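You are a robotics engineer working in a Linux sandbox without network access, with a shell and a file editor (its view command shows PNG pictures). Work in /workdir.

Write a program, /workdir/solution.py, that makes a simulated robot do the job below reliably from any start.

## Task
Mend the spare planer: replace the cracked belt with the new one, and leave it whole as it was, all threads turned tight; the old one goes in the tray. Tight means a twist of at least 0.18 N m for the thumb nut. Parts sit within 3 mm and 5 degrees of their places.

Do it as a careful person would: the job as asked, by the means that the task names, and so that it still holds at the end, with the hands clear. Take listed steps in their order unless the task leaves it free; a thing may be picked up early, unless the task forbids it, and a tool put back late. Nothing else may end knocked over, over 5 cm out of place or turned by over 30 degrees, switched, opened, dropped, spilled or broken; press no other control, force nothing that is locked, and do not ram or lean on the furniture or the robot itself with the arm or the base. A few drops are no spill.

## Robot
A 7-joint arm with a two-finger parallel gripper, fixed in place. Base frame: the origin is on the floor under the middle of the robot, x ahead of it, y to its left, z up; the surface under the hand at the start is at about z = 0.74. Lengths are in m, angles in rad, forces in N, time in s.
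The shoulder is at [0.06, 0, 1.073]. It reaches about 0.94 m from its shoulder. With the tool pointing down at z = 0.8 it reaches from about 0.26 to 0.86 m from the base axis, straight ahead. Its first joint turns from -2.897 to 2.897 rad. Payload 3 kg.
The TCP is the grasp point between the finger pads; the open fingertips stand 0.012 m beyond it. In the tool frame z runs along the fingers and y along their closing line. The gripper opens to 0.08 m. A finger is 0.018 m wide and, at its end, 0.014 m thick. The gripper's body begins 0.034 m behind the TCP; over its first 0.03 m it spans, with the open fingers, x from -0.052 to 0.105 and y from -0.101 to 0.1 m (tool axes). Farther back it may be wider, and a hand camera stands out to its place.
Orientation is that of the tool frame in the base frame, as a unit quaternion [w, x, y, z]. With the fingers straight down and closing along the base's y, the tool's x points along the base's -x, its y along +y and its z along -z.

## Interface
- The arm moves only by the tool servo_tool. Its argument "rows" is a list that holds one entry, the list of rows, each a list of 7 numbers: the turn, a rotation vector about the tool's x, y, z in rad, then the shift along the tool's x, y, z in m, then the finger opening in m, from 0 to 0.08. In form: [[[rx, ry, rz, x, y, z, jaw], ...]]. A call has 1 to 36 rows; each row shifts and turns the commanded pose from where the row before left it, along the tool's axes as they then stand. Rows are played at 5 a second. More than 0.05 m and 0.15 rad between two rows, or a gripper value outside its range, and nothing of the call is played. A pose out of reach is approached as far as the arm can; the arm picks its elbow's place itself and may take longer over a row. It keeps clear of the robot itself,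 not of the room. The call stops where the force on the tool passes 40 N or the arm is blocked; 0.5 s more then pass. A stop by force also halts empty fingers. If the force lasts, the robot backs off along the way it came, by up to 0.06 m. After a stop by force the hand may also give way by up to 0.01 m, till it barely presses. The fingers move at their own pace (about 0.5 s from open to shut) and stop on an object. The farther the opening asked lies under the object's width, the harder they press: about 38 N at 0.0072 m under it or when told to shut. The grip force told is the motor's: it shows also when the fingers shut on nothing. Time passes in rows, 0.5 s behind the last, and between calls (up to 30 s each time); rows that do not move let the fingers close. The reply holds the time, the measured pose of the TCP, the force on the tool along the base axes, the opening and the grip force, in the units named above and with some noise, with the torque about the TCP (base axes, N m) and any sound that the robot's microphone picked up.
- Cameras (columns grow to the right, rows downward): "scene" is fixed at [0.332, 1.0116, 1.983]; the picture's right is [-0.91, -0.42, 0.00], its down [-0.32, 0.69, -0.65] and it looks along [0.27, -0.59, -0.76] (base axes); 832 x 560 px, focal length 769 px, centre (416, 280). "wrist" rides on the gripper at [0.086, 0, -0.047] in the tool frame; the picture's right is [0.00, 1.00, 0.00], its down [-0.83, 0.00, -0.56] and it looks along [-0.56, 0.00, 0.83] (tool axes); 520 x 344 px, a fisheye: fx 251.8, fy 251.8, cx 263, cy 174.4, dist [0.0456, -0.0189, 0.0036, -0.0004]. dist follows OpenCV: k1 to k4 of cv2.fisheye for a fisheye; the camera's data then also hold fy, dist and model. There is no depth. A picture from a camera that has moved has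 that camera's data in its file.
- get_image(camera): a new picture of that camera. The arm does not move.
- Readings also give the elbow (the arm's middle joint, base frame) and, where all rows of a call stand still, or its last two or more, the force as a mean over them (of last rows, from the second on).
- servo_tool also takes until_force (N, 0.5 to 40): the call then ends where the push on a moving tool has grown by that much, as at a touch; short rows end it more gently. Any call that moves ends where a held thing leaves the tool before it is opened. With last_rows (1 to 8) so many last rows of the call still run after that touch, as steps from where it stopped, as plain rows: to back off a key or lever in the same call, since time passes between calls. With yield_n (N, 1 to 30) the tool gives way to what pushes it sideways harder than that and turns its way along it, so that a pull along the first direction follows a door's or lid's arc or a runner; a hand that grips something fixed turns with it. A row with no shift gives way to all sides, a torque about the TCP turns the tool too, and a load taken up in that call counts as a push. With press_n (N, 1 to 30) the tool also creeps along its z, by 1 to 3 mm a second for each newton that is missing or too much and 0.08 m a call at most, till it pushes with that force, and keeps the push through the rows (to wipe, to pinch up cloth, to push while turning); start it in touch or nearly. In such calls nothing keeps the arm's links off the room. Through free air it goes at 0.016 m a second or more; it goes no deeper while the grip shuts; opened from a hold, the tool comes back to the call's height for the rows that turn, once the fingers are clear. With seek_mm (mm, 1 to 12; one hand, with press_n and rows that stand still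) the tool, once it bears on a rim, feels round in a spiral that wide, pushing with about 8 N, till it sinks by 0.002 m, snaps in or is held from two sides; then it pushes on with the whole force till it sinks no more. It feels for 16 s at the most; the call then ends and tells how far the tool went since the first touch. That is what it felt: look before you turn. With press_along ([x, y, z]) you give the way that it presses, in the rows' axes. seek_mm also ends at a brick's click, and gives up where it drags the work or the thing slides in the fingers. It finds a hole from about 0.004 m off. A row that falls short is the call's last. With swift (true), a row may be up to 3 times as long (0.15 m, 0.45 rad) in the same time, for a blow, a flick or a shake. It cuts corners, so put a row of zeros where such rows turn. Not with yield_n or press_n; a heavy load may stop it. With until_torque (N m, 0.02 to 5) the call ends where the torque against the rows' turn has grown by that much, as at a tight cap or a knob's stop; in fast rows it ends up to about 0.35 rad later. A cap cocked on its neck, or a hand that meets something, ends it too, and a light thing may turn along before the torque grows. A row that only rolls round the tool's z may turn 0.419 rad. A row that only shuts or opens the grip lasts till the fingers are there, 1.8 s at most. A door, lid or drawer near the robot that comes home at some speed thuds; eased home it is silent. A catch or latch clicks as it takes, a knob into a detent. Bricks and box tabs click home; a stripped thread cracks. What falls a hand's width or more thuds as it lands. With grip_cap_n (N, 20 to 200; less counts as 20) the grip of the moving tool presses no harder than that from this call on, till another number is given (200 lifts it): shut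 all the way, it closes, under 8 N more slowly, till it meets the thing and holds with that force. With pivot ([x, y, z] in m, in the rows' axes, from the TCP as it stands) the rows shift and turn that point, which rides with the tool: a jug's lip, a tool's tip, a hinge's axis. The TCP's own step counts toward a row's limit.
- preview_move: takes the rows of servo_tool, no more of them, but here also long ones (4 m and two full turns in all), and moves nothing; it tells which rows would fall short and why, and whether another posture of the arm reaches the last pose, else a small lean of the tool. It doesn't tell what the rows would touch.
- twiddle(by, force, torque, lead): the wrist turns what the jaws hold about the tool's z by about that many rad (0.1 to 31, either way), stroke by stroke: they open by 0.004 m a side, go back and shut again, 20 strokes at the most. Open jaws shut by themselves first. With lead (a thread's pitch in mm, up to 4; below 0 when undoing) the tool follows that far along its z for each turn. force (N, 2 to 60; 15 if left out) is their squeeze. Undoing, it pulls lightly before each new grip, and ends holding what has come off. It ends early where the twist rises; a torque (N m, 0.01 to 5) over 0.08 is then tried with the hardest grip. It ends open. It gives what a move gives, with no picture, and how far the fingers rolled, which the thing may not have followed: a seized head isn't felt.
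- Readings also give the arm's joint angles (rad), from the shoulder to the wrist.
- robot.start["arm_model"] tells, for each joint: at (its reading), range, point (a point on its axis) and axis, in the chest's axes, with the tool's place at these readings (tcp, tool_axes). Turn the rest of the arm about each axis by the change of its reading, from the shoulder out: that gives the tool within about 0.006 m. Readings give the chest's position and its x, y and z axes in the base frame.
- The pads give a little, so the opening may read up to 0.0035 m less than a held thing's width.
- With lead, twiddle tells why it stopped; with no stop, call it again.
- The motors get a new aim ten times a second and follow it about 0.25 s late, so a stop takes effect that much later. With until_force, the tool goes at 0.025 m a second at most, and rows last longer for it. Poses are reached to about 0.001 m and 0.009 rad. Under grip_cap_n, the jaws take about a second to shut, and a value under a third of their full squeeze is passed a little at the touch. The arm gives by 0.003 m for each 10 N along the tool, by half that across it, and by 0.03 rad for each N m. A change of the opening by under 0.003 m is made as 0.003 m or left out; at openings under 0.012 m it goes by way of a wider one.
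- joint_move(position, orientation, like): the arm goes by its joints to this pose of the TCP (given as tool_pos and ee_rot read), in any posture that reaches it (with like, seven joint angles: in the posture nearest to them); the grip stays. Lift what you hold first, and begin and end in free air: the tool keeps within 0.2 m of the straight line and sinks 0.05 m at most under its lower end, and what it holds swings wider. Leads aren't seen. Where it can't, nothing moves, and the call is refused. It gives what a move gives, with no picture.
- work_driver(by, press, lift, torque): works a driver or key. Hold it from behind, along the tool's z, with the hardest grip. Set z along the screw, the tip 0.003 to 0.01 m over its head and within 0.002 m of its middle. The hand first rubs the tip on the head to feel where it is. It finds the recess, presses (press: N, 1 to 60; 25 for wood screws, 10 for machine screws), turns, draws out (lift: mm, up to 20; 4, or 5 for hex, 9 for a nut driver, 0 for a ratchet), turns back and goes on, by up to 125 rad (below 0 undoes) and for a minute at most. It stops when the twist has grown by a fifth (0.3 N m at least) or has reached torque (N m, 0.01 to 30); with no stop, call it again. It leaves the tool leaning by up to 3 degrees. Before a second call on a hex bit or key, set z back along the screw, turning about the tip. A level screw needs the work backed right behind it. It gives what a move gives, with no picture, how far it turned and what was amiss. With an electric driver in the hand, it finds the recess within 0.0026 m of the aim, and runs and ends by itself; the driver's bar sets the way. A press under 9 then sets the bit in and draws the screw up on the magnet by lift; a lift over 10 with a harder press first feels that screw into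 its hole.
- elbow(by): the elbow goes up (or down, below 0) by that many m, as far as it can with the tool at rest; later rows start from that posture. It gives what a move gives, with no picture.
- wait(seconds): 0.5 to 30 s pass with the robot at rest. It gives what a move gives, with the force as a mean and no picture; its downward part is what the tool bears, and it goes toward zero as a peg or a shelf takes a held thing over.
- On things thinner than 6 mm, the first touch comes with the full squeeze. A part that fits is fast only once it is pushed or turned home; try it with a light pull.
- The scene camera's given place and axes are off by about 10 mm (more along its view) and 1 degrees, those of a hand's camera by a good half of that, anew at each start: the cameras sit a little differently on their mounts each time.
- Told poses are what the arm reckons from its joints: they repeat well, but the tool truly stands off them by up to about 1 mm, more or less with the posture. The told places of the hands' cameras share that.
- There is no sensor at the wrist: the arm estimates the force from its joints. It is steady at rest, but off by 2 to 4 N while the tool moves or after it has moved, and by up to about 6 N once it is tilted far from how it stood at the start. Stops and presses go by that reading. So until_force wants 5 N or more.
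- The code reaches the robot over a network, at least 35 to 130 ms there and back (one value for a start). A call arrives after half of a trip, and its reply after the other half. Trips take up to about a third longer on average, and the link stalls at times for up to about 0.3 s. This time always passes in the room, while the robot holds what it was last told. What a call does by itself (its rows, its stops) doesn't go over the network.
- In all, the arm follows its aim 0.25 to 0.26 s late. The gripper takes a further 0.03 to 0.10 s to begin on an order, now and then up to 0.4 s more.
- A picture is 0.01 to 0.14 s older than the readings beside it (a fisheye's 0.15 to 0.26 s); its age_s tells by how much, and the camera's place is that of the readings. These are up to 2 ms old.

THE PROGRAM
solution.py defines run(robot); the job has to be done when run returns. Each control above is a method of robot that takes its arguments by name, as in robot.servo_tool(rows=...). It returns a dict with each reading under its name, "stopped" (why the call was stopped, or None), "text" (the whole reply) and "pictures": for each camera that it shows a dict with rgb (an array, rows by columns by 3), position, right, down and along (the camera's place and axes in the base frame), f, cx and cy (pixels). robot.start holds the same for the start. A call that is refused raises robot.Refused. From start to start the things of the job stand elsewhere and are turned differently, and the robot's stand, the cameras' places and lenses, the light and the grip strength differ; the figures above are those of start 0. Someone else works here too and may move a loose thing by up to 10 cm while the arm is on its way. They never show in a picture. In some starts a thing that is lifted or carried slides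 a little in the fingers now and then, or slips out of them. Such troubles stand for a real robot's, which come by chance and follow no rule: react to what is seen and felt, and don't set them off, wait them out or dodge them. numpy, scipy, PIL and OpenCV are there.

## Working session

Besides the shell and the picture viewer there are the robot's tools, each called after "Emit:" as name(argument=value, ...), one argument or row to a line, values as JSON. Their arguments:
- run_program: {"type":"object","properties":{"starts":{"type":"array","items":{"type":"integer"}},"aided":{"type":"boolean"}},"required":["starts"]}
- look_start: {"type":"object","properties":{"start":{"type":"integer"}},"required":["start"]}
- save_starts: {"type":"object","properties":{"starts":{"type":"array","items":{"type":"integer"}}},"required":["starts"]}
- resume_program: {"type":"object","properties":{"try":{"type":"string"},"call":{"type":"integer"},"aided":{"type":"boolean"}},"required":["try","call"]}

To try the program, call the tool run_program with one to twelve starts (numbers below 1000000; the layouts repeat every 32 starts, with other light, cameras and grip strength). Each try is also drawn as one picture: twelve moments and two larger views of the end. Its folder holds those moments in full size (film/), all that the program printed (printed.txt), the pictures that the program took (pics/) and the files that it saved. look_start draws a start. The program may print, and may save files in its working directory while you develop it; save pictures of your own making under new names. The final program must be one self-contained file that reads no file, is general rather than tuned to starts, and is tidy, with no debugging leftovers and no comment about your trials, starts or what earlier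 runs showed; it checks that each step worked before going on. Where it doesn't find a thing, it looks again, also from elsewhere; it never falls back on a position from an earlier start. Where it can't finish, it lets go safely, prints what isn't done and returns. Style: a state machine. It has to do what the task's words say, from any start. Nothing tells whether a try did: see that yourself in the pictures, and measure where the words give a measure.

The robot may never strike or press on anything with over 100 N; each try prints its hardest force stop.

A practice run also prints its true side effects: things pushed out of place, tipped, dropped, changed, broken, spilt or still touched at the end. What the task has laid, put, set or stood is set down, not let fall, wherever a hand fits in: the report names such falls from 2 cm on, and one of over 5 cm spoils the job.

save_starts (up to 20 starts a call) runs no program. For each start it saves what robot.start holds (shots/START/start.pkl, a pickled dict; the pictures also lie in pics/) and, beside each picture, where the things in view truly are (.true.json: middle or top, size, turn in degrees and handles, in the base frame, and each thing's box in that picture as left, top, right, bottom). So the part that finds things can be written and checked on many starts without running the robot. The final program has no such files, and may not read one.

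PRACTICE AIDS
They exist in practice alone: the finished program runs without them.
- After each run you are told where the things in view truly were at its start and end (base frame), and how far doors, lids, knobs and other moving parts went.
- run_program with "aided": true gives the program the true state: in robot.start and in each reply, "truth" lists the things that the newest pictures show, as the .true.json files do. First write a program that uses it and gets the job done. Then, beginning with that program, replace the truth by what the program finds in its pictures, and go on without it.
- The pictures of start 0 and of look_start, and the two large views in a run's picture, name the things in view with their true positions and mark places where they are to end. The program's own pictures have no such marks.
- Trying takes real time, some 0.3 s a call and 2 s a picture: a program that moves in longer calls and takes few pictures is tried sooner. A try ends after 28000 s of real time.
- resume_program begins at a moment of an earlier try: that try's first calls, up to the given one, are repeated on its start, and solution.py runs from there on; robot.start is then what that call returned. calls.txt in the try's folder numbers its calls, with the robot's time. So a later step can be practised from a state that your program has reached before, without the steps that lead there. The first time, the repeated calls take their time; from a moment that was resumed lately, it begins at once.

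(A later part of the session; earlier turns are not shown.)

```bash
cd /workdir && cat src/e_parts.py
```

```text
# ------------------------------------------------------------------------------ the parts

PITCHES = np.radians([0, -9, 9, -17, 17, -25, 25, -32, 32, 41, 49])     # over 0 the camera rises
ASKEW = np.radians(4)   # a part that lies more askew in the hand is not fitted so


class Grasp(NamedTuple):
    """A line across a part: the fingers come `opening` apart, go `bite` beyond it and shut to within `width`."""
    cost: float
    at: tuple
    across: np.ndarray
    opening: float
    width: tuple
    bite: float


class Hold(NamedTuple):
    """A way to come at a part as it lies: the tool's frame on the part, and the way `down` to it.

    `grip` is the part's frame in the tool's once the fingers have shut to within `width`.
    A hold without them is a hook: the fingers do not shut but slide the part along the table.
    """
    cost: float
    tool: np.ndarray
    opening: float
    down: np.ndarray = -Z
    width: tuple = None
    grip: np.ndarray = None


def resting(pose, points, level):
    """The pose, raised or lowered until the lowest of the points lies at the level."""
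    return shifted(pose, (level - points[:, 2].min()) * Z)


def pitched(at, yaw, pitch):
    return pointing(at, yaw) @ twist([0, 0, 0, 0, pitch, 0])


class Part:
    """A loose part and where it is known to be.  Each kind of part tells, in its own frame:

    how it looks: `shape`, `material`, points of its `figure` and of its `surround`, and the turns
    about its `middle` after which it looks nearly the same (`look_alikes`);
    how it is held: `grasps`, the most that the fingers may `squeeze`, and how it may `slide` in them;
    how it is fitted: its `seat` over the plate, and the `fall` over which it is felt down to it.
    """

    middle = np.array([-0.003, 0, 0.006])
    look_alikes = np.pi * np.eye(6)[3:]
    squeeze = 200
    slide = (0.01, 0, 0.01, 0, 0.15, 0.05)
    held_mask = 'clear'

    def __init__(self, name, fitted):
        self.name = name
        self.fitted = fitted    # it sits on the drive
        self.pose = None        # where it was last seen to lie
        self.lost = False       # it may have left that place
        self.hold = None        # how it was taken
        self.grip = None        # its frame in the tool's, while it is held
        self.misses = []        # tool frames at which the hand has failed to take it

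    @property
    def centre(self):
        return place(self.pose, self.middle)

    @property
    def lowest(self):
        return place(self.pose, self.points)[:, 2].min()

    @property
    def footprint(self):
        """A level frame under the part."""
        return frame([*self.pose[:2, 3], self.lowest], yaw_of(self.pose))

    def block(self):
        low, high = (bound(place(inverse(self.footprint) @ self.pose, self.points), axis=0) for bound in (np.min, np.max))
        return Block(self.footprint, low[0], high[0], low[1], high[1], self.lowest + high[2], rough=True)

    def put_at(self, pose, level):
        """Take the part to lie in the pose, or flat on the level if it nearly does."""
        up = np.copysign(1, pose[2, 2])
        flat = frame(place(pose, self.middle), yaw_of(pose)) @ frame(turn=np.diag([1, up, up])) @ frame(-self.middle)
        flat = resting(flat, place(flat, self.points), level)
        self.pose = flat if np.abs(place(flat - pose, self.points)[:, 2]).max() < 0.003 else pose
        self.lost = False

    def holds(self):
        """The ways to take the part as it lies."""
        holds = [hold for grasp, side in product(self.grasps, (1, -1)) for hold in self.holds_on(grasp, side)]
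        return holds + (self.hooks() if self.lowest < TABLE_Z + 0.001 and abs(self.pose[2, 2]) > 0.999 else [])

    def holds_on(self, grasp, side):
        """Holds on one grasp; those from which the part is soonest set upright cost least.

        The hand pitches about the grasp's line.  Where that line is steep, the hand
        follows it with some slack, and the shutting fingers turn the part by the rest.
        """
        points, centre = place(self.pose, self.points), place(self.pose, grasp.at)
        across = side * self.pose[:3, :3] @ grasp.across
        roll, down = np.arcsin(np.clip(across[2], -1, 1)), unit(across * across[2] - Z)
        axes = np.c_[np.cross(across, down), across, down]
        square = np.arctan2(*(-self.pose[:3, 2] @ axes)[::2])
        pitches = [*PITCHES, square] if 0.02 < abs(square) < 0.7 else PITCHES
        slacks = [slack for slack in (0, 0.2, 0.45) if 0 <= abs(roll) - slack < 0.65]
        depth = max(points[:, 2].max() - centre[2] - 0.013, 0)
        for pitch, slack in product(pitches, slacks):
            turn = np.copysign(slack, roll) * axes[:, 0]
            way = turned(frame(centre, turn=axes), centre, turn)
            tips = 0.012 * np.cos(pitch) + 0.009 * abs(np.sin(pitch))
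            tool = way @ twist([0, 0, grasp.bite - tips, 0, pitch, 0])
            too_low = points[:, 2].min() + 0.002 - finger_points(tool, grasp.opening)[:, 2].min()
            tool = shifted(tool, -np.clip(too_low, 0, 0.004) * way[:3, 2])
            x, _, z = place(inverse(tool), points).T
            if ((z > -0.031) | (np.abs(x - 0.028) > 0.086)).all():
                grip = inverse(turned(tool, centre, -turn)) @ self.pose
                askew = lean_of(inverse(grip))
                cost = (grasp.cost + 1.5 * (askew > ASKEW) + 3 * askew + 8 * max(askew - 0.56, 0)
                        + lean_of(tool) + 4 * slack + 40 * depth)
                yield Hold(cost, inverse(self.pose) @ tool, grasp.opening, way[:3, 2], grasp.width, grip)

    def hooks(self):
        return []

    def is_on(self, seat):
        step = untwist(inverse(seat) @ self.pose)
        return np.hypot(*step[:2]) < 0.0028 and abs(step[2]) < 0.0022 and np.linalg.norm(step[3:]) < 0.05

    def is_held_well(self):
        """Whether the part lies so in the hand that it can be put on the drive."""
        tool = inverse(self.grip)
        low, high = self.good_holds
        return bool((low < tool[:3:2, 3]).all() and (tool[:3:2, 3] < high).all() and lean_of(tool) < ASKEW)


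class Belt(Part):
    """A belt is pinched by its wall, which leaves it round."""

    points = at_heights(oval(0.0206, 0.008), 0, 0.012)
    figure = at_heights(oval(0.019, 0.012), 0.003, 0.009)
    surround = np.vstack([at_heights(oval(radius, 0.016), 0.006) for radius in (0.028, 0.01)])
    look_alikes = Part.look_alikes[2:]
    seat, fall = BELT_SEAT, 0.02
    PINCH_AT = 0.018        # here the inner finger fits between the stud's boss and the small pulley
    good_holds = (PINCH_AT - 0.0025, 0.0125), (PINCH_AT + 0.0025, 0.019)

    def __init__(self, name, fitted, shape, material):
        super().__init__(name, fitted)
        self.shape, self.material = shape, material
        taper = np.arcsin(0.003 / HALF_SPAN)
        self.grasps = []
        for side, x in product((-1, 1), (self.PINCH_AT, 0.03, 0.0, -0.018, -0.034)):
            wall = (x, side * (0.0161 - x * np.tan(taper)), 0.006)
            self.grasps += [Grasp(1.5 * (x != self.PINCH_AT), wall, heading(np.pi / 2 - side * taper), 0.014, (0.0007, 0.009), 0.0035),
                            Grasp(2.0 + 20 * abs(x), wall, Z, 0.035, (0.007, 0.016), 0.008)]

    def put_at(self, pose, level):
        """Both faces of a belt are alike: the upper one counts as its top."""
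        super().put_at(pose if pose[2, 2] > 0 else pose @ twist([0, 0, 0.012, np.pi, 0, 0]), level)

    def hooks(self):
        """One finger of the wide open hand inside the belt, and the other outside."""
        def inside(points):
            along = np.clip(points[:, 0], -HALF_SPAN, HALF_SPAN)
            return 0.0146 - 0.003 * along / HALF_SPAN - np.hypot(points[:, 0] - along, points[:, 1])

        finger = np.array([(x, y, z) for x in (-0.009, 0.009) for y in (0.04, 0.054) for z in (0.004, 0.012)])
        hooks = []
        for x, yaw, side, pitch in product((-0.038, -0.02, 0.0, 0.02), np.radians(range(0, 360, 15)), (-1, 1), PITCHES):
            near, far = finger * [1, side, 1], finger * [1, -side, 1]
            tool = pitched(x * X, yaw, pitch) @ frame(-near.mean(0))
            play = inside(place(tool, near)).min()
            if play > 0.002 and inside(place(tool, far)).max() < -0.008:
                hooks.append(Hold(0.6 + 2 * abs(pitch) + 0.001 / play, resting(tool, finger_points(tool, 0.08), 0.004), 0.08))
        return hooks


class Cover(Part):
    shape, material = COVER, 'black'
    middle = np.array([-0.003, 0, 0.0125])
    points = at_heights(oval(0.0265, 0.01), 0, 0.025)
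    figure = at_heights(oval(0.022, 0.016), 0.003, 0.021)
    surround = at_heights(oval(0.033, 0.012), 0.012)
    squeeze = 22
    seat, fall = 0.0, 0.028
    good_holds = (-0.012, 0.017), (0.012, 0.031)
    grasps = ([Grasp(cost, (x, 0, 0.0125), Y, 0.068, (0.037, 0.056), 0.0055)
               for cost, x in ((0, -0.003), (0.6, 0.02), (0.6, -0.025), (0.7, 0.038), (0.7, -0.04))]
              + [Grasp(2.0, (x, y, 0.0125), Z, 0.045, (0.019, 0.029), 0.005) for x in (-0.03, 0.0, 0.03) for y in (-0.018, 0.018)])

    def hooks(self):
        """The shut fingers bear on the cover's top, or stand in it where it lies upside down."""
        tips = 0.0225 if self.pose[2, 2] > 0 else 0.008
        tools = [pitched(x * X, yaw, pitch)
                 for x, yaw, pitch in product((-0.038, 0.0, 0.033), np.radians(range(0, 360, 15)), PITCHES)]
        return [Hold(50 + 2 * lean_of(tool) + 0.5 * (tool[0, 3] == 0),
                     inverse(self.pose) @ self.footprint @ resting(tool, finger_points(tool, 0.0), tips), 0.0) for tool in tools]


class Nut(Part):
    shape, material = NUT, 'brass'
    middle = np.array([0, 0, 0.0095])
    points = np.vstack([at_heights(circle(0.0127, 0.006), 0.004, 0.015), circle(0.006, 0.006)[0]])
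    figure = at_heights(circle(0.0095, 0.008), 0.006, 0.013)
    surround = at_heights(circle(0.018, 0.01), 0.0095)
    look_alikes = [np.r_[0, 0, 0, tilt * heading(yaw)] for tilt, count in ((0.6, 6), (1.57, 8), (2.5, 6), (np.pi, 1))
                   for yaw in np.arange(count) * 2 * np.pi / count]
    slide, held_mask = (0, 0, 0.01, 0, 0.15, 0), 'lens'
    seat, fall = NUT_SEAT, 0.018
    good_holds = (-0.012, 0.013), (0.012, 0.02)
    grasps = ([Grasp(0, (0, 0, 0.0095), heading(yaw), 0.045, (0.02, 0.028), 0.0065) for yaw in np.radians(range(0, 180, 30))]
              + [Grasp(3.0, (0, 0, 0.008), Z, 0.035, (0.008, 0.018), 0.0065)])

    def put_at(self, pose, level):
        """The nut is round: its x is taken to lie level."""
        axis = pose[:3, 2]
        across = unit(np.cross(Z, axis) + 1e-6 * X)
        super().put_at(frame(pose[:3, 3], turn=np.c_[across, np.cross(axis, across), axis]), level)

    def is_on(self, seat):
        """Whether the nut is on its stud, however far it is turned."""
        x, y, z = self.pose[:3, 3] - seat[:3, 3]
        return np.hypot(x, y) < 0.003 and -0.002 < z < THREAD + 0.003 and tilt_of(self.pose) < 0.25
```

```bash
cd /workdir && cat src/f_job.py
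```

```text
# ------------------------------------------------------------------------------ the work at the bench

HOVER = 0.06            # the hand looks from this far over a hold
NEAR = 0.028            # and feels its way from this far
GENTLE = 20             # N with which the fingers first meet a part
TOPPLING = 0.35         # a part that is let go at a greater tilt may come to lie anyhow
CREDIBLE = 0.4          # the least support for a part that is seen where it is expected

# Views of the drive: the tool's yaw against the pulleys' line, and its place over the cover's top.
CALIBRATION_VIEWS = [(-90, 0, 0.03, 0.17), (-180, -0.01, 0, 0.14), (0, 0, 0.02, 0.14), (75, 0, 0.02, 0.07),
                     (0, 0.02, 0, 0.05), (-90, -0.06, -0.02, 0.07), (-90, 0.06, 0, 0.07), (-180, -0.02, 0, 0.05)]
AROUND = np.array(grid(-0.3, 0.3, -0.3, 0.3, 0))
CHECK_VIEWS = [(-180, -0.02, 0, 0.06), (-90, 0, 0, 0.06), (0, 0.02, 0, 0.06)]

# Places in the cradle's frame (x away from the robot, y to its left) that the camera searches from.
LOOKOUTS = [(0.02, 0.28), (-0.18, 0.0), (0.0, -0.3), (0.04, 0.0), (-0.2, 0.26), (-0.2, -0.26), (0.18, -0.2), (0.18, 0.14),
            (-0.06, 0.5), (-0.06, -0.52)]


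class Bench:
    """What the robot knows of the work place, and its skills there."""

    def __init__(self, robot):
        self.robot, self.arm = robot, Arm(robot)
        self.nut, self.cover = Nut('thumb nut', True), Cover('belt cover', True)
        self.old_belt = Belt('cracked belt', True, OLD_BELT, 'streak')
        self.new_belt = Belt('new belt', False, NEW_BELT, 'yellow')
        self.parts = (self.nut, self.cover, self.old_belt, self.new_belt)
        self.held = None
        self.drive = self.tray = self.card = self.table_view = None

    # -- the room

    @property
    def cradle(self):
        return lifted(self.drive, TABLE_Z) @ frame(yaw=-DRIVE_SKEW)

    def seat(self, part):
        return shifted(self.drive, part.seat * Z)

    def fixtures(self):
        if self.drive is None:
            return []
        blocks = [Block(self.cradle, -0.057, 0.155, -0.184, 0.151, 0.755),                  # board
                  Block(self.cradle, -0.055, 0.015, -0.18, 0.145, 0.825, rough=True),       # walls
                  Block(self.cradle, 0.1, 0.15, -0.075, -0.025, 0.86, rough=True),          # rest of the handle
                  Block(self.cradle, -0.04, 0.138, -0.165, 0.129, PLATE_Z, rough=True)]     # planer
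        for x0, x1, radius, top in ((0, 0, 0.007, STUD_TOP), (-HALF_SPAN, -HALF_SPAN, 0.017, PULLEY_TOP),
                                    (HALF_SPAN, HALF_SPAN, 0.011, PULLEY_TOP),
                                    (-HALF_SPAN, HALF_SPAN, 0.024, NUT_SEAT * self.cover.fitted),
                                    (0, 0, 0.013, (NUT_SEAT + 0.015) * self.nut.fitted)):
            blocks.append(Block(self.drive, x0, x1, 0, 0, PLATE_Z + top, radius))
        if self.tray is not None:
            x, y, top = np.array(TRAY_SIZE) * [0.5, 0.5, 1] + [-0.0015, -0.0015, TABLE_Z]
            blocks.append(Block(self.tray, -x, x, -y, y, TRAY_FLOOR_Z))
            blocks += [Block(self.tray, *wall, top, 0.003)
                       for wall in ((-x, x, y, y), (-x, x, -y, -y), (x, x, -y, y), (-x, -x, -y, y))]
        if self.card is not None:
            width, height = CARD_SIZE
            blocks.append(Block(self.card, 0, height, -width / 2, width / 2,
                                TABLE_Z + height * np.sin(CARD_LEAN), slope=np.tan(CARD_LEAN)))
        return blocks

    def blocks(self, without=None):
        return self.fixtures() + [part.block() for part in self.parts if part.pose is not None
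                                  and not (part.fitted or part.lost or part in (self.held, without))]

    # -- moving

    def travel(self, goal):
        """Bring the hand to the goal over everything in the way; a load passes in front of the cradle."""
        stations, load = [self.arm.aim, goal], np.zeros((1, 3))
        if self.held is not None:
            load = place(self.held.grip, self.held.points)
            low, high = sorted(stations, key=lambda tool: tool[2, 3])
            (x, y, _), (_, far, _) = place(inverse(self.cradle), [high[:3, 3], low[:3, 3]])
            if x > -0.1 and abs(y) < 0.17 and abs(far) > 0.17:
                front = self.cradle[:3, :3] @ [-0.14 - x, 0.25 * (far - y), 0]
                stations.insert(1, lifted(shifted(high, front), low[2, 3]))
        distance, angle = apart(self.arm.aim, goal)
        if distance < 0.015 and angle < 0.1:
            stop = self.arm.move(goal, 0.005)
        else:
            stop = self.arm.follow(way_over(self.blocks(), stations, self.arm.jaw, load))
        if stop:
            raise Trouble('the arm was stopped on its way: ' + stop)

    def choose(self, options, blocks, beside):
        """The best of the options (cost, tool frame, opening, anything) that the arm reaches.

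        The hand has to keep clear of the blocks, and its fingers of those `beside`.
        """
        waiting, rated, refused = sorted(options, key=lambda option: -option[0]), [], []
        while (waiting or rated) and len(refused) < 15:
            if waiting and (not rated or waiting[-1][0] < rated[0][0]):
                cost, tool, opening, detail = waiting.pop()
                if reachable(tool):
                    roll = abs(posture(tool)[3] - posture(self.arm.aim)[3])
                    cost += (crowding(blocks, beside, tool, opening) + (0.03 if self.held is None else 0.12) * roll
                             + 0.5 * ramp(stretch(tool), FULL_STRETCH - 0.015, FULL_STRETCH))
                    if np.isfinite(cost):
                        heappush(rated, (cost, len(waiting), tool, detail))
                continue
            _, _, tool, detail = heappop(rated)
            if not any(np.less(apart(tool, other), (0.02, 0.12)).all() for other in refused):
                if self.arm.can_reach(tool):
                    return tool, detail
                refused.append(tool)
        raise Trouble('there is no way for the hand to get there')

    # -- looking

    def look_at(self, point, height, turn=0.0):
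        """A view of a point from about this height over it."""
        yaw = azimuth(point) + turn
        tool = drawn_in(pointing(point + height * Z - 0.2 * height * heading(yaw), yaw))
        room = headroom(self.blocks(), np.vstack([body_points(tool), finger_points(tool, self.arm.jaw)]), 0.03)
        self.travel(drawn_in(shifted(tool, max(0.0, 0.02 - room) * Z)))
        return self.arm.look()

    def views_of_drive(self, stations):
        views = []
        for yaw, x, y, z in stations:
            self.travel(drawn_in(self.drive @ pointing([x, y, NUT_SEAT + z], np.radians(yaw))))
            views.append(self.arm.look())
        return views

    def find_planer(self):
        """Find the closed drive, beginning where the scene camera shows the planer's colour."""
        places = [point for _, point in housing_places(View(self.robot.start['pictures']['scene']))]
        places += [SHOULDER + 0.7 * heading(angle) for angle in np.radians([0, 30, 60, 85, 15, -30, -60, -85])]
        for point in places:
            point = np.r_[point[:2], PLATE_Z]
            for _ in range(2):
                view = self.look_at(point, 0.23)
                view.gains = self.arm.gains = colour_gains([view], lifted(frame(point), TABLE_Z)[:3, 3] + AROUND)
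                pose, backed = find_drive(view, point)
                if backed < 0.45:
                    break
                if np.linalg.norm(pose[:2, 3] - point[:2]) < 0.04 and backed > 0.65:
                    self.drive = lifted(pose, PLATE_Z)
                    return
                point = np.r_[pose[:2, 3], PLATE_Z]
        raise Trouble('the planer is not to be seen')

    def calibrate_camera(self):
        """Learn how the hand camera sits on its mount from views round the closed drive."""
        views = self.views_of_drive(CALIBRATION_VIEWS)
        self.arm.gains = colour_gains(views, place(self.cradle, grid(-0.26, -0.14, -0.16, 0.16, 0)))
        for view in views:
            view.gains, view.maps = self.arm.gains, {}
        drive, mount = calibrate_on_drive(views, self.drive)
        if np.median([support([view], CLOSED_DRIVE, drive) for view in views]) < 0.5:
            raise Trouble('the views of the drive do not agree')
        self.drive, self.arm.mount = drive, mount

    def find_card(self, view):
        sightings = CARD_PATTERN.search(view, place(self.cradle, [0.19, 0.34, 0]), TABLE_Z, 0.2,
                                        yaw_of(self.cradle), count=6)
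        if sightings and sightings[0][2] > 0.5:
            self.card = sightings[0][1]

    def find_tray(self):
        spots = [(0.0, -0.3), (-0.12, -0.35), (0.1, -0.4), (-0.03, 0.3)]
        points = [place(self.cradle, [*spot, 0]) for spot in spots]
        for point in points if self.tray is None else [self.tray[:3, 3]] + points:
            view = self.look_at(point, 0.25)
            sightings = TRAY_PATTERN.search(view, point, TABLE_Z, 0.2, yaw_of(self.cradle))
            if sightings and sightings[0][2] > 0.35:
                self.tray = sightings[0][1]
                return
        raise Trouble('the tray is not to be seen')

    def review_drive(self, views):
        """Bring the drive's pose up to date."""
        shape = OPEN_DRIVE if not self.cover.fitted else CLOSED_DRIVE if self.nut.fitted else COVER
        pose, backed = fit(views, shape, self.drive)
        if backed < 0.35:
            raise Trouble('the drive is not where it was')
        self.drive = pose

    def views_round(self, point, height):
        turns = np.radians([-75, 0, 75]) * (1 if posture(self.arm.aim)[3] < azimuth(point) else -1)
        return [self.look_at(point, height, turn) for turn in turns]

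    def search_round(self, part, point):
        """The pose of a part near a point, seen from afar and then from close by, and the support for it."""
        fixtures = self.fixtures()
        point = np.r_[point[:2], ground(fixtures, point[None])[0]]
        views = self.views_round(point, 0.2)
        pose, backed = find_part(views, part, point, 0.18, fixtures)
        if backed < CREDIBLE:
            return None, 0.0
        point = place(pose, part.middle)
        return find_part(views + self.views_round(point, 0.08), part, point, 0.08, fixtures)

    def locate(self, part):
        """Search for a loose part: where it was last, then from all round the cradle."""
        points = [place(self.cradle, [*spot, 0]) for spot in LOOKOUTS]
        if part.pose is not None:
            points = [part.centre] + sorted(points, key=lambda point: np.linalg.norm(point - part.centre))
        part.lost, part.fitted = True, False
        best = None, 0.5
        for point in points:
            best = max(best, self.search_round(part, point), key=lambda found: found[1])
            if best[1] > 0.68:
                break
        if best[0] is None:
            raise Trouble(f'the {part.name} is not to be seen')
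        part.put_at(best[0], ground(self.fixtures(), place(best[0], [part.middle]))[0])
        part.fitted = part.is_on(self.seat(part))

    def review(self, part):
        """Look at a part from where the hand is; search for it if it is gone."""
        view = self.arm.look()
        if part.fitted:
            self.review_drive([view])
            part.pose = self.seat(part)
            return
        pose, backed = fit([view], part.shape, part.pose, FLAT, (12, 8, 5, 3, 2, 2), about=part.footprint)
        if backed > CREDIBLE:
            part.pose = pose
        else:
            self.locate(part)

    def inspect(self, part):
        """See how the held part lies in the fingers, where it can slide and swivel."""
        view = self.arm.look()
        nudges = [np.zeros(6)] + [sign * np.eye(6)[k] * part.slide for sign in (-0.8, 0.8) for k in (0, 2, 4)]
        fits = [fit([view], part.shape, view.tool @ twist(nudge) @ part.grip, part.slide, (14, 10, 6, 4, 3, 2, 2),
                    part.held_mask, view.tool) for nudge in nudges]
        pose, backed = max(fits, key=lambda found: found[1])
        pose, backed = fits[0] if fits[0][1] > backed - 0.1 else (pose, backed)
        if backed > CREDIBLE:
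            part.grip = inverse(view.tool) @ pose
        return view

    def is_seated(self, part):
        """Whether views from three sides show the part in its place on the drive."""
        views = self.views_of_drive(CHECK_VIEWS)
        part.pose, backed = fit(views, part.shape, self.seat(part), LEVEL if part is self.nut else LOOSE,
                                (12, 8, 5, 3, 2, 2))
        part.fitted = backed > CREDIBLE and part.is_on(self.seat(part))
        part.lost = not part.fitted
        if part.fitted:
            self.review_drive(views)
        return part.fitted

    # -- handling

    def best_hold(self, part):
        """The tool frame and the hold with which the part is best taken as it lies."""
        options = []
        for hold in part.holds():
            if hold.cost < 0.5 or not part.fitted:
                tool = part.pose @ hold.tool
                misses = sum(np.less(apart(tool, miss), (0.01, 0.3)).all() for miss in part.misses)
                options.append((hold.cost + 2 * misses, tool, hold.opening, hold))
        blocks = self.blocks(without=part)
        beside = [block for block in blocks if not (part.fitted or block.rough and block.holds(part.centre))]
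        return self.choose(options, blocks, beside)

    def come_over(self, part):
        """Hover over the best hold of the part until it lies as expected; gives the hold."""
        if part.fitted:
            part.pose = self.seat(part)
        elif part.pose is None or part.lost:
            self.locate(part)
        for _ in range(5):
            tool, hold = self.best_hold(part)
            hover = drawn_in(shifted(tool, (HOVER - NEAR) * Z - NEAR * hold.down))
            self.arm.jaw = hold.opening
            self.travel(hover)
            self.review(part)
            distance, angle = apart(tool, part.pose @ hold.tool)
            if distance < 0.006 and angle < 0.06 and apart(hover, self.arm.aim)[0] < 0.005:
                return hold
        raise Trouble(f'the {part.name} does not stay where it is seen')

    def miss(self, part, hold, reason):
        """Give up a hold: open the fingers and go back the way they came."""
        part.misses.append(part.pose @ hold.tool)
        part.lost = not part.fitted
        self.arm.grip(hold.opening)
        self.arm.move(shifted(self.arm.aim, -NEAR * hold.down), 0.01)
        raise Trouble(f'the fingers {reason} the {part.name}')

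    def go_round(self, part, hold):
        """Lower the open fingers round the part."""
        tool = part.pose @ hold.tool
        self.arm.move(shifted(tool, -NEAR * hold.down), 0.01)
        if self.arm.feel_down(tool, 8) > 0.003:
            self.miss(part, hold, 'came down on something at')
< truncated lines 296-325 >
...es."""
        loose = shifted(self.seat(self.nut), THREAD * Z) @ hold.tool
        for _ in range(7):
            stop, _ = self.arm.twiddle(by=-31, force=20, torque=0.8, lead=-1)
            if 'come off' not in stop:
                if self.arm.pose[2, 3] < loose[2, 3] + 0.002:
                    continue
                self.arm.move(frame(loose[:3, 3], turn=self.arm.aim[:3, :3]), 0.003)
            self.shut_on(self.nut, hold)
            if not self.arm.move(shifted(self.arm.aim, 0.012 * Z), 0.003, until_force=12):
                return
            self.arm.grip(hold.opening)
            self.held = None
            self.arm.move(frame(loose[:3, 3] - 0.001 * Z, turn=self.arm.aim[:3, :3]), 0.003)
        raise Trouble('the thumb nut does not come off')

    def take(self, part):
        for _ in range(4):
            hold = self.come_over(part)
            self.go_round(part, hold)
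            if hold.width is None:
                self.slide(part, hold)
                continue
            if part is self.nut and part.fitted:
                self.unscrew(hold)
            else:
                self.shut_on(part, hold)
            self.arm.rise(0.02, 0.004)
            self.arm.rise(0.015)
            return
        raise Trouble(f'the {part.name} does not come into the open')

    def clings(self, part, gap):
        """Whether the part has gone along with one of the pads, which have opened by the gap."""
        view = self.arm.look()
        fits = [fit([view], part.shape, view.tool @ frame(side * gap * Y) @ part.grip, (0.003,) * 3 + (0.03,) * 3,
                    (5, 3, 2, 2), about=view.tool) for side in (0, -1, 1)]
        pose, backed = max(fits, key=lambda found: found[1])
        between_pads = place(pose @ inverse(part.grip), np.zeros(3))
        return backed > CREDIBLE and abs(place(inverse(view.tool), between_pads)[1]) > 0.6 * gap

    def let_go(self):
        """Open the fingers and draw them back; an upright part that clings to a pad is gripped and let go anew."""
        part, self.held = self.held, None
        part.pose, gap = self.arm.pose @ part.grip, (part.hold.opening - self.arm.opening) / 2
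        self.arm.grip(part.hold.opening)
        for _ in range(3):
            if tilt_of(part.pose) > TOPPLING or not self.clings(part, gap):
                break
            self.arm.grip(0.0, grip_cap_n=GENTLE)
            self.arm.grip(part.hold.opening)
        self.arm.draw_back(0.02, 0.005)
        self.arm.draw_back(HOVER - 0.02)

    def lay_options(self, part, targets, leans):
        """Tool frames that lay the held part at the targets (cost, pose).

        The part is level, leans outward, or gives as much as the hand needs to stand less aslant.
        """
        options = []
        for cost, target in targets:
            level, middle = target @ inverse(part.grip), place(target, part.middle)
            outward, upward = np.cross(heading(azimuth(middle)), Z), unit(np.cross(level[:3, 2], -Z))
            gives = [lean_of(level) - most for most in np.radians([70, 60, 49, 40, 32, 24, 12])]
            turns = [lean * outward for lean in np.radians(leans)] + [give * upward for give in gives if give > 0]
            for turn in turns:
                tool = turned(level, middle, turn)
                points = np.vstack([place(tool @ part.grip, part.points), finger_points(tool, part.hold.opening)])
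                if lean_of(tool) < np.radians(71):
                    options.append((cost + 14 * np.linalg.norm(turn), resting(tool, points, target[2, 3]),
                                    part.hold.opening, target))
        return options

    def lay_down(self, part, targets, leans):
        """Set the held part down at the best of the targets and let go of it."""
        blocks = self.blocks()
        tool, target = self.choose(self.lay_options(part, targets, leans), blocks, blocks)
        self.travel(drawn_in(shifted(tool, 0.04 * Z)))
        self.inspect(part)
        targets = [(cost + 5 * apart(target, other)[0] + apart(target, other)[1], other) for cost, other in targets]
        tool, target = self.choose(self.lay_options(part, targets, leans), blocks, blocks)
        self.travel(drawn_in(shifted(tool, 0.04 * Z)))
        self.arm.move(shifted(tool, 0.02 * Z), 0.01)
        if self.arm.feel_down(shifted(tool, -0.001 * Z), 6) > 0.012:
            raise Trouble(f'something is in the way of the {part.name}')
        self.let_go()
        if tilt_of(part.pose) > TOPPLING:
            self.locate(part)
        else:
            part.pose = frame([*part.pose[:2, 3], target[2, 3]], yaw_of(part.pose))
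            self.review(part)

    def park(self, part):
        """Lay the held part on bare table in front of the cradle."""
        wish = np.array([-0.165, -0.13 if part is self.cover else 0.0 if part is self.nut else 0.1])
        blocks, targets = self.blocks(), []
        for x in (-0.145, -0.165, -0.19):
            for y in np.arange(-0.25, 0.26, 0.04):
                for yaw in np.radians(range(0, 360, 30)):
                    target = self.cradle @ frame([x, y, 0], yaw)
                    points = place(target, part.points)
                    if ground(blocks, points, 0.035).max() > TABLE_Z:
                        continue
                    around = place(target, 1.3 * part.points * [1, 1, 0])[None]
                    bare = self.table_view.read(self.table_view.map('table'), self.table_view.project(around)).mean()
                    askew = 0.0 if part is self.nut else abs(np.sin(yaw))
                    targets.append((5 * np.linalg.norm([x, y] - wish) + 3 * (1 - bare) + 0.5 * askew, target))
        if not targets:
            raise Trouble('there is no free place on the table')
        self.lay_down(part, sorted(targets, key=lambda target: target[0])[:120], (0, -12, 12))

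    def in_tray(self, points):
        """How far the points keep inside the tray's walls."""
        inside = place(inverse(self.tray), points)[:, :2]
        return (np.array(TRAY_SIZE[:2]) / 2 - 0.003 - np.abs(inside)).min()

    def scrap(self, part):
        """Lay the held part in the tray."""
        points = np.vstack([part.points, finger_points(inverse(part.grip), part.hold.opening)])
        targets = []
        for x in np.arange(-0.03, 0.031, 0.01):
            for y in np.arange(-0.03, 0.031, 0.01):
                for yaw in np.radians(range(0, 360, 15)):
                    target = lifted(self.tray, TRAY_FLOOR_Z) @ frame([x, y, 0], yaw)
                    gap = self.in_tray(place(target, points))
                    if gap > 0.006:
                        targets.append((0.012 / gap, target))
        self.lay_down(part, targets, (0, 5, 10, 15))

    def put_on(self, part):
        """Bring the held part down onto the drive; gives the height that is left over its seat."""
        def goal():
            turn = yaw_of(self.cradle) - yaw_of(self.drive @ inverse(part.grip) @ DOWN) if part is self.nut else 0.0
            return self.seat(part) @ frame(yaw=turn) @ inverse(part.grip)

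        self.travel(shifted(goal(), (part.fall + 0.02) * Z))
        self.inspect(part)
        if not part.is_held_well():
            raise Trouble(f'the {part.name} has moved in the fingers')
        tool = goal()
        self.arm.move(shifted(tool, part.fall * Z), 0.005)
        left = self.arm.feel_down(shifted(tool, -0.0005 * Z), 6, 0.002)
        for radius in (3, 5):
            if left > (0.0085 if part is self.nut and radius > 3 else 0.002):
                self.arm.feel_round(radius)
                left = self.arm.pose[2, 3] - tool[2, 3]
        return left


# ------------------------------------------------------------------------------ the job

class State(Enum):
    SURVEY = 'find the planer, the tray and the new belt'
    UNSCREW_NUT = 'take off the thumb nut'
    PARK_NUT = 'lay the thumb nut aside'
    LIFT_COVER = 'take off the belt cover'
    PARK_COVER = 'lay the belt cover aside'
    PULL_OLD_BELT = 'take off the cracked belt'
    SCRAP_OLD_BELT = 'lay the cracked belt in the tray'
    TAKE_NEW_BELT = 'take the new belt'
    FIT_NEW_BELT = 'put the new belt on the pulleys'
    TAKE_COVER = 'take the belt cover'
    FIT_COVER = 'put the belt cover back'
    TAKE_NUT = 'take the thumb nut'
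    START_NUT = 'put the thumb nut on its stud'
    TIGHTEN_NUT = 'turn the thumb nut tight'
    DONE = 'done'


# Where the job goes on after trouble in a state that begins with a part in the hand.
FALL_BACK = {State.PARK_NUT: State.UNSCREW_NUT, State.PARK_COVER: State.LIFT_COVER,
             State.SCRAP_OLD_BELT: State.PULL_OLD_BELT, State.FIT_NEW_BELT: State.TAKE_NEW_BELT,
             State.FIT_COVER: State.TAKE_COVER, State.START_NUT: State.TAKE_NUT, State.TIGHTEN_NUT: State.TAKE_NUT}
MOST_VISITS = 7
TIGHT = 0.35            # N m asked of the wrist, whose reading is rough


class Job(Bench):
    """The state machine.  Each state has a method of its name that gives the next state."""

    def run(self):
        state, visits = State.SURVEY, Counter()
        while state is not State.DONE and visits[state] < MOST_VISITS:
            visits[state] += 1
            try:
                state = getattr(self, state.name.lower())()
            except (Trouble, self.robot.Refused) as trouble:
                print(f'Trouble in "{state.value}": {trouble}')
                self.free_hand(isinstance(trouble, Slipped))
                state = FALL_BACK.get(state, state)
        self.withdraw()
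        steps = list(State)
        undone = [step.value for step in steps[steps.index(state):-1]]
        print('Not done: ' + '; '.join(undone) if undone else 'The planer has its new belt.')

    def free_hand(self, slipped):
        """After trouble: get clear, and lay down what is still held."""
        for _ in range(3):
            try:
                if slipped and self.held is not None:
                    self.held.pose, self.held.lost = self.arm.pose @ self.held.grip, True
                    self.held = None
                self.arm.rise(0.04)
                if self.held is not None:
                    self.park(self.held)
                return
            except (Trouble, self.robot.Refused) as trouble:
                slipped = isinstance(trouble, Slipped)

    def withdraw(self):
        """End with an empty hand, well over the work."""
        try:
            if self.held is not None:
                self.arm.feel_down(lifted(self.arm.aim, TABLE_Z), 6)
                self.let_go()
            self.arm.move(drawn_in(lifted(self.arm.aim, max(self.arm.aim[2, 3], PLATE_Z + 0.2))))
        except (Trouble, self.robot.Refused) as trouble:
            print(f'Trouble in getting clear: {trouble}')

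    def is_aside(self, part):
        """Whether a part that has been off the drive lies on the table, out of the way."""
        if part.lost:
            self.locate(part)
        return not part.fitted and part.lowest < TABLE_Z + 0.003

    def survey(self):
        self.drive = None
        self.find_planer()
        self.calibrate_camera()
        self.find_card(self.look_at(place(self.cradle, [0.0, 0.3, 0]), 0.28))
        self.locate(self.new_belt)
        self.table_view = self.look_at(place(self.cradle, [-0.17, 0.0, 0]), 0.3)
        self.find_tray()
        return State.UNSCREW_NUT

    def unscrew_nut(self):
        if self.is_aside(self.nut):
            return State.LIFT_COVER
        self.take(self.nut)
        return State.PARK_NUT

    def park_nut(self):
        self.park(self.nut)
        return State.LIFT_COVER if self.is_aside(self.nut) else State.UNSCREW_NUT

    def lift_cover(self):
        if self.is_aside(self.cover):
            return State.PULL_OLD_BELT
        self.take(self.cover)
        return State.PARK_COVER

    def park_cover(self):
        self.park(self.cover)
        return State.PULL_OLD_BELT if self.is_aside(self.cover) else State.LIFT_COVER

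    def is_scrapped(self):
        part = self.old_belt
        return not (part.fitted or part.lost) and self.in_tray(place(part.pose, part.points)) > -0.003

    def take_until(self, part, is_good):
        """Take a part; as long as only an awkward hold reaches it, lay it in the open and take it anew."""
        for _ in range(5):
            self.take(part)
            if is_good():
                return
            self.park(part)
        raise Trouble(f'the {part.name} cannot be held well')

    def pull_old_belt(self):
        """A belt that has fallen into the tray is laid there anew, if the hand can get at it."""
        try:
            self.take_until(self.old_belt, lambda: lean_of(inverse(self.old_belt.grip)) < 0.45)
        except Trouble:
            if self.held is None and self.is_scrapped():
                return State.TAKE_NEW_BELT
            raise
        return State.SCRAP_OLD_BELT

    def scrap_old_belt(self):
        self.find_tray()
        self.scrap(self.old_belt)
        return State.TAKE_NEW_BELT if self.is_scrapped() else State.PULL_OLD_BELT

    def take_new_belt(self):
        self.take_until(self.new_belt, self.new_belt.is_held_well)
        return State.FIT_NEW_BELT

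    def fit_new_belt(self):
        if self.put_on(self.new_belt) > 0.007:
            raise Trouble('the new belt does not go over the pulleys')
        self.let_go()
        return State.TAKE_COVER if self.is_seated(self.new_belt) else State.TAKE_NEW_BELT

    def take_cover(self):
        self.take_until(self.cover, self.cover.is_held_well)
        return State.FIT_COVER

    def fit_cover(self):
        if self.put_on(self.cover) > 0.006:
            raise Trouble('the belt cover does not go over the drive')
        self.let_go()
        return State.TAKE_NUT if self.is_seated(self.cover) else State.TAKE_COVER

    def take_nut(self):
        self.take_until(self.nut, self.nut.is_held_well)
        return State.START_NUT

    def start_nut(self):
        if self.put_on(self.nut) > 0.0085:
            raise Trouble('the thumb nut does not find its stud')
        self.held, self.arm.least_opening, self.nut.fitted = None, None, True
        return State.TIGHTEN_NUT

    def turn_nut(self, by, torque):
        """Turn the nut on, with the fingertips clear of the cover; gives whether the twist rose to the torque."""
        lowest = PLATE_Z + NUT_SEAT + 0.0145
        if self.arm.pose[2, 3] < lowest:
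            self.arm.move(lifted(self.arm.aim, lowest + 0.001))
        return 'torque asked' in self.arm.twiddle(by=by, force=30, torque=torque, lead=1)[0]

    def tighten_nut(self):
        tight = any(self.turn_nut(31, torque) for torque in (TIGHT,) * 4 + (0.85 * TIGHT,) * 2)
        self.turn_nut(0.5, TIGHT)
        self.arm.grip(self.nut.hold.opening)
        self.arm.rise(HOVER)
        if not (self.is_seated(self.nut) and tight and self.nut.pose[2, 3] < PLATE_Z + NUT_SEAT + 0.002):
            raise Trouble('the thumb nut is not tight')
        return State.DONE


def run(robot):
    Job(robot).run()
```

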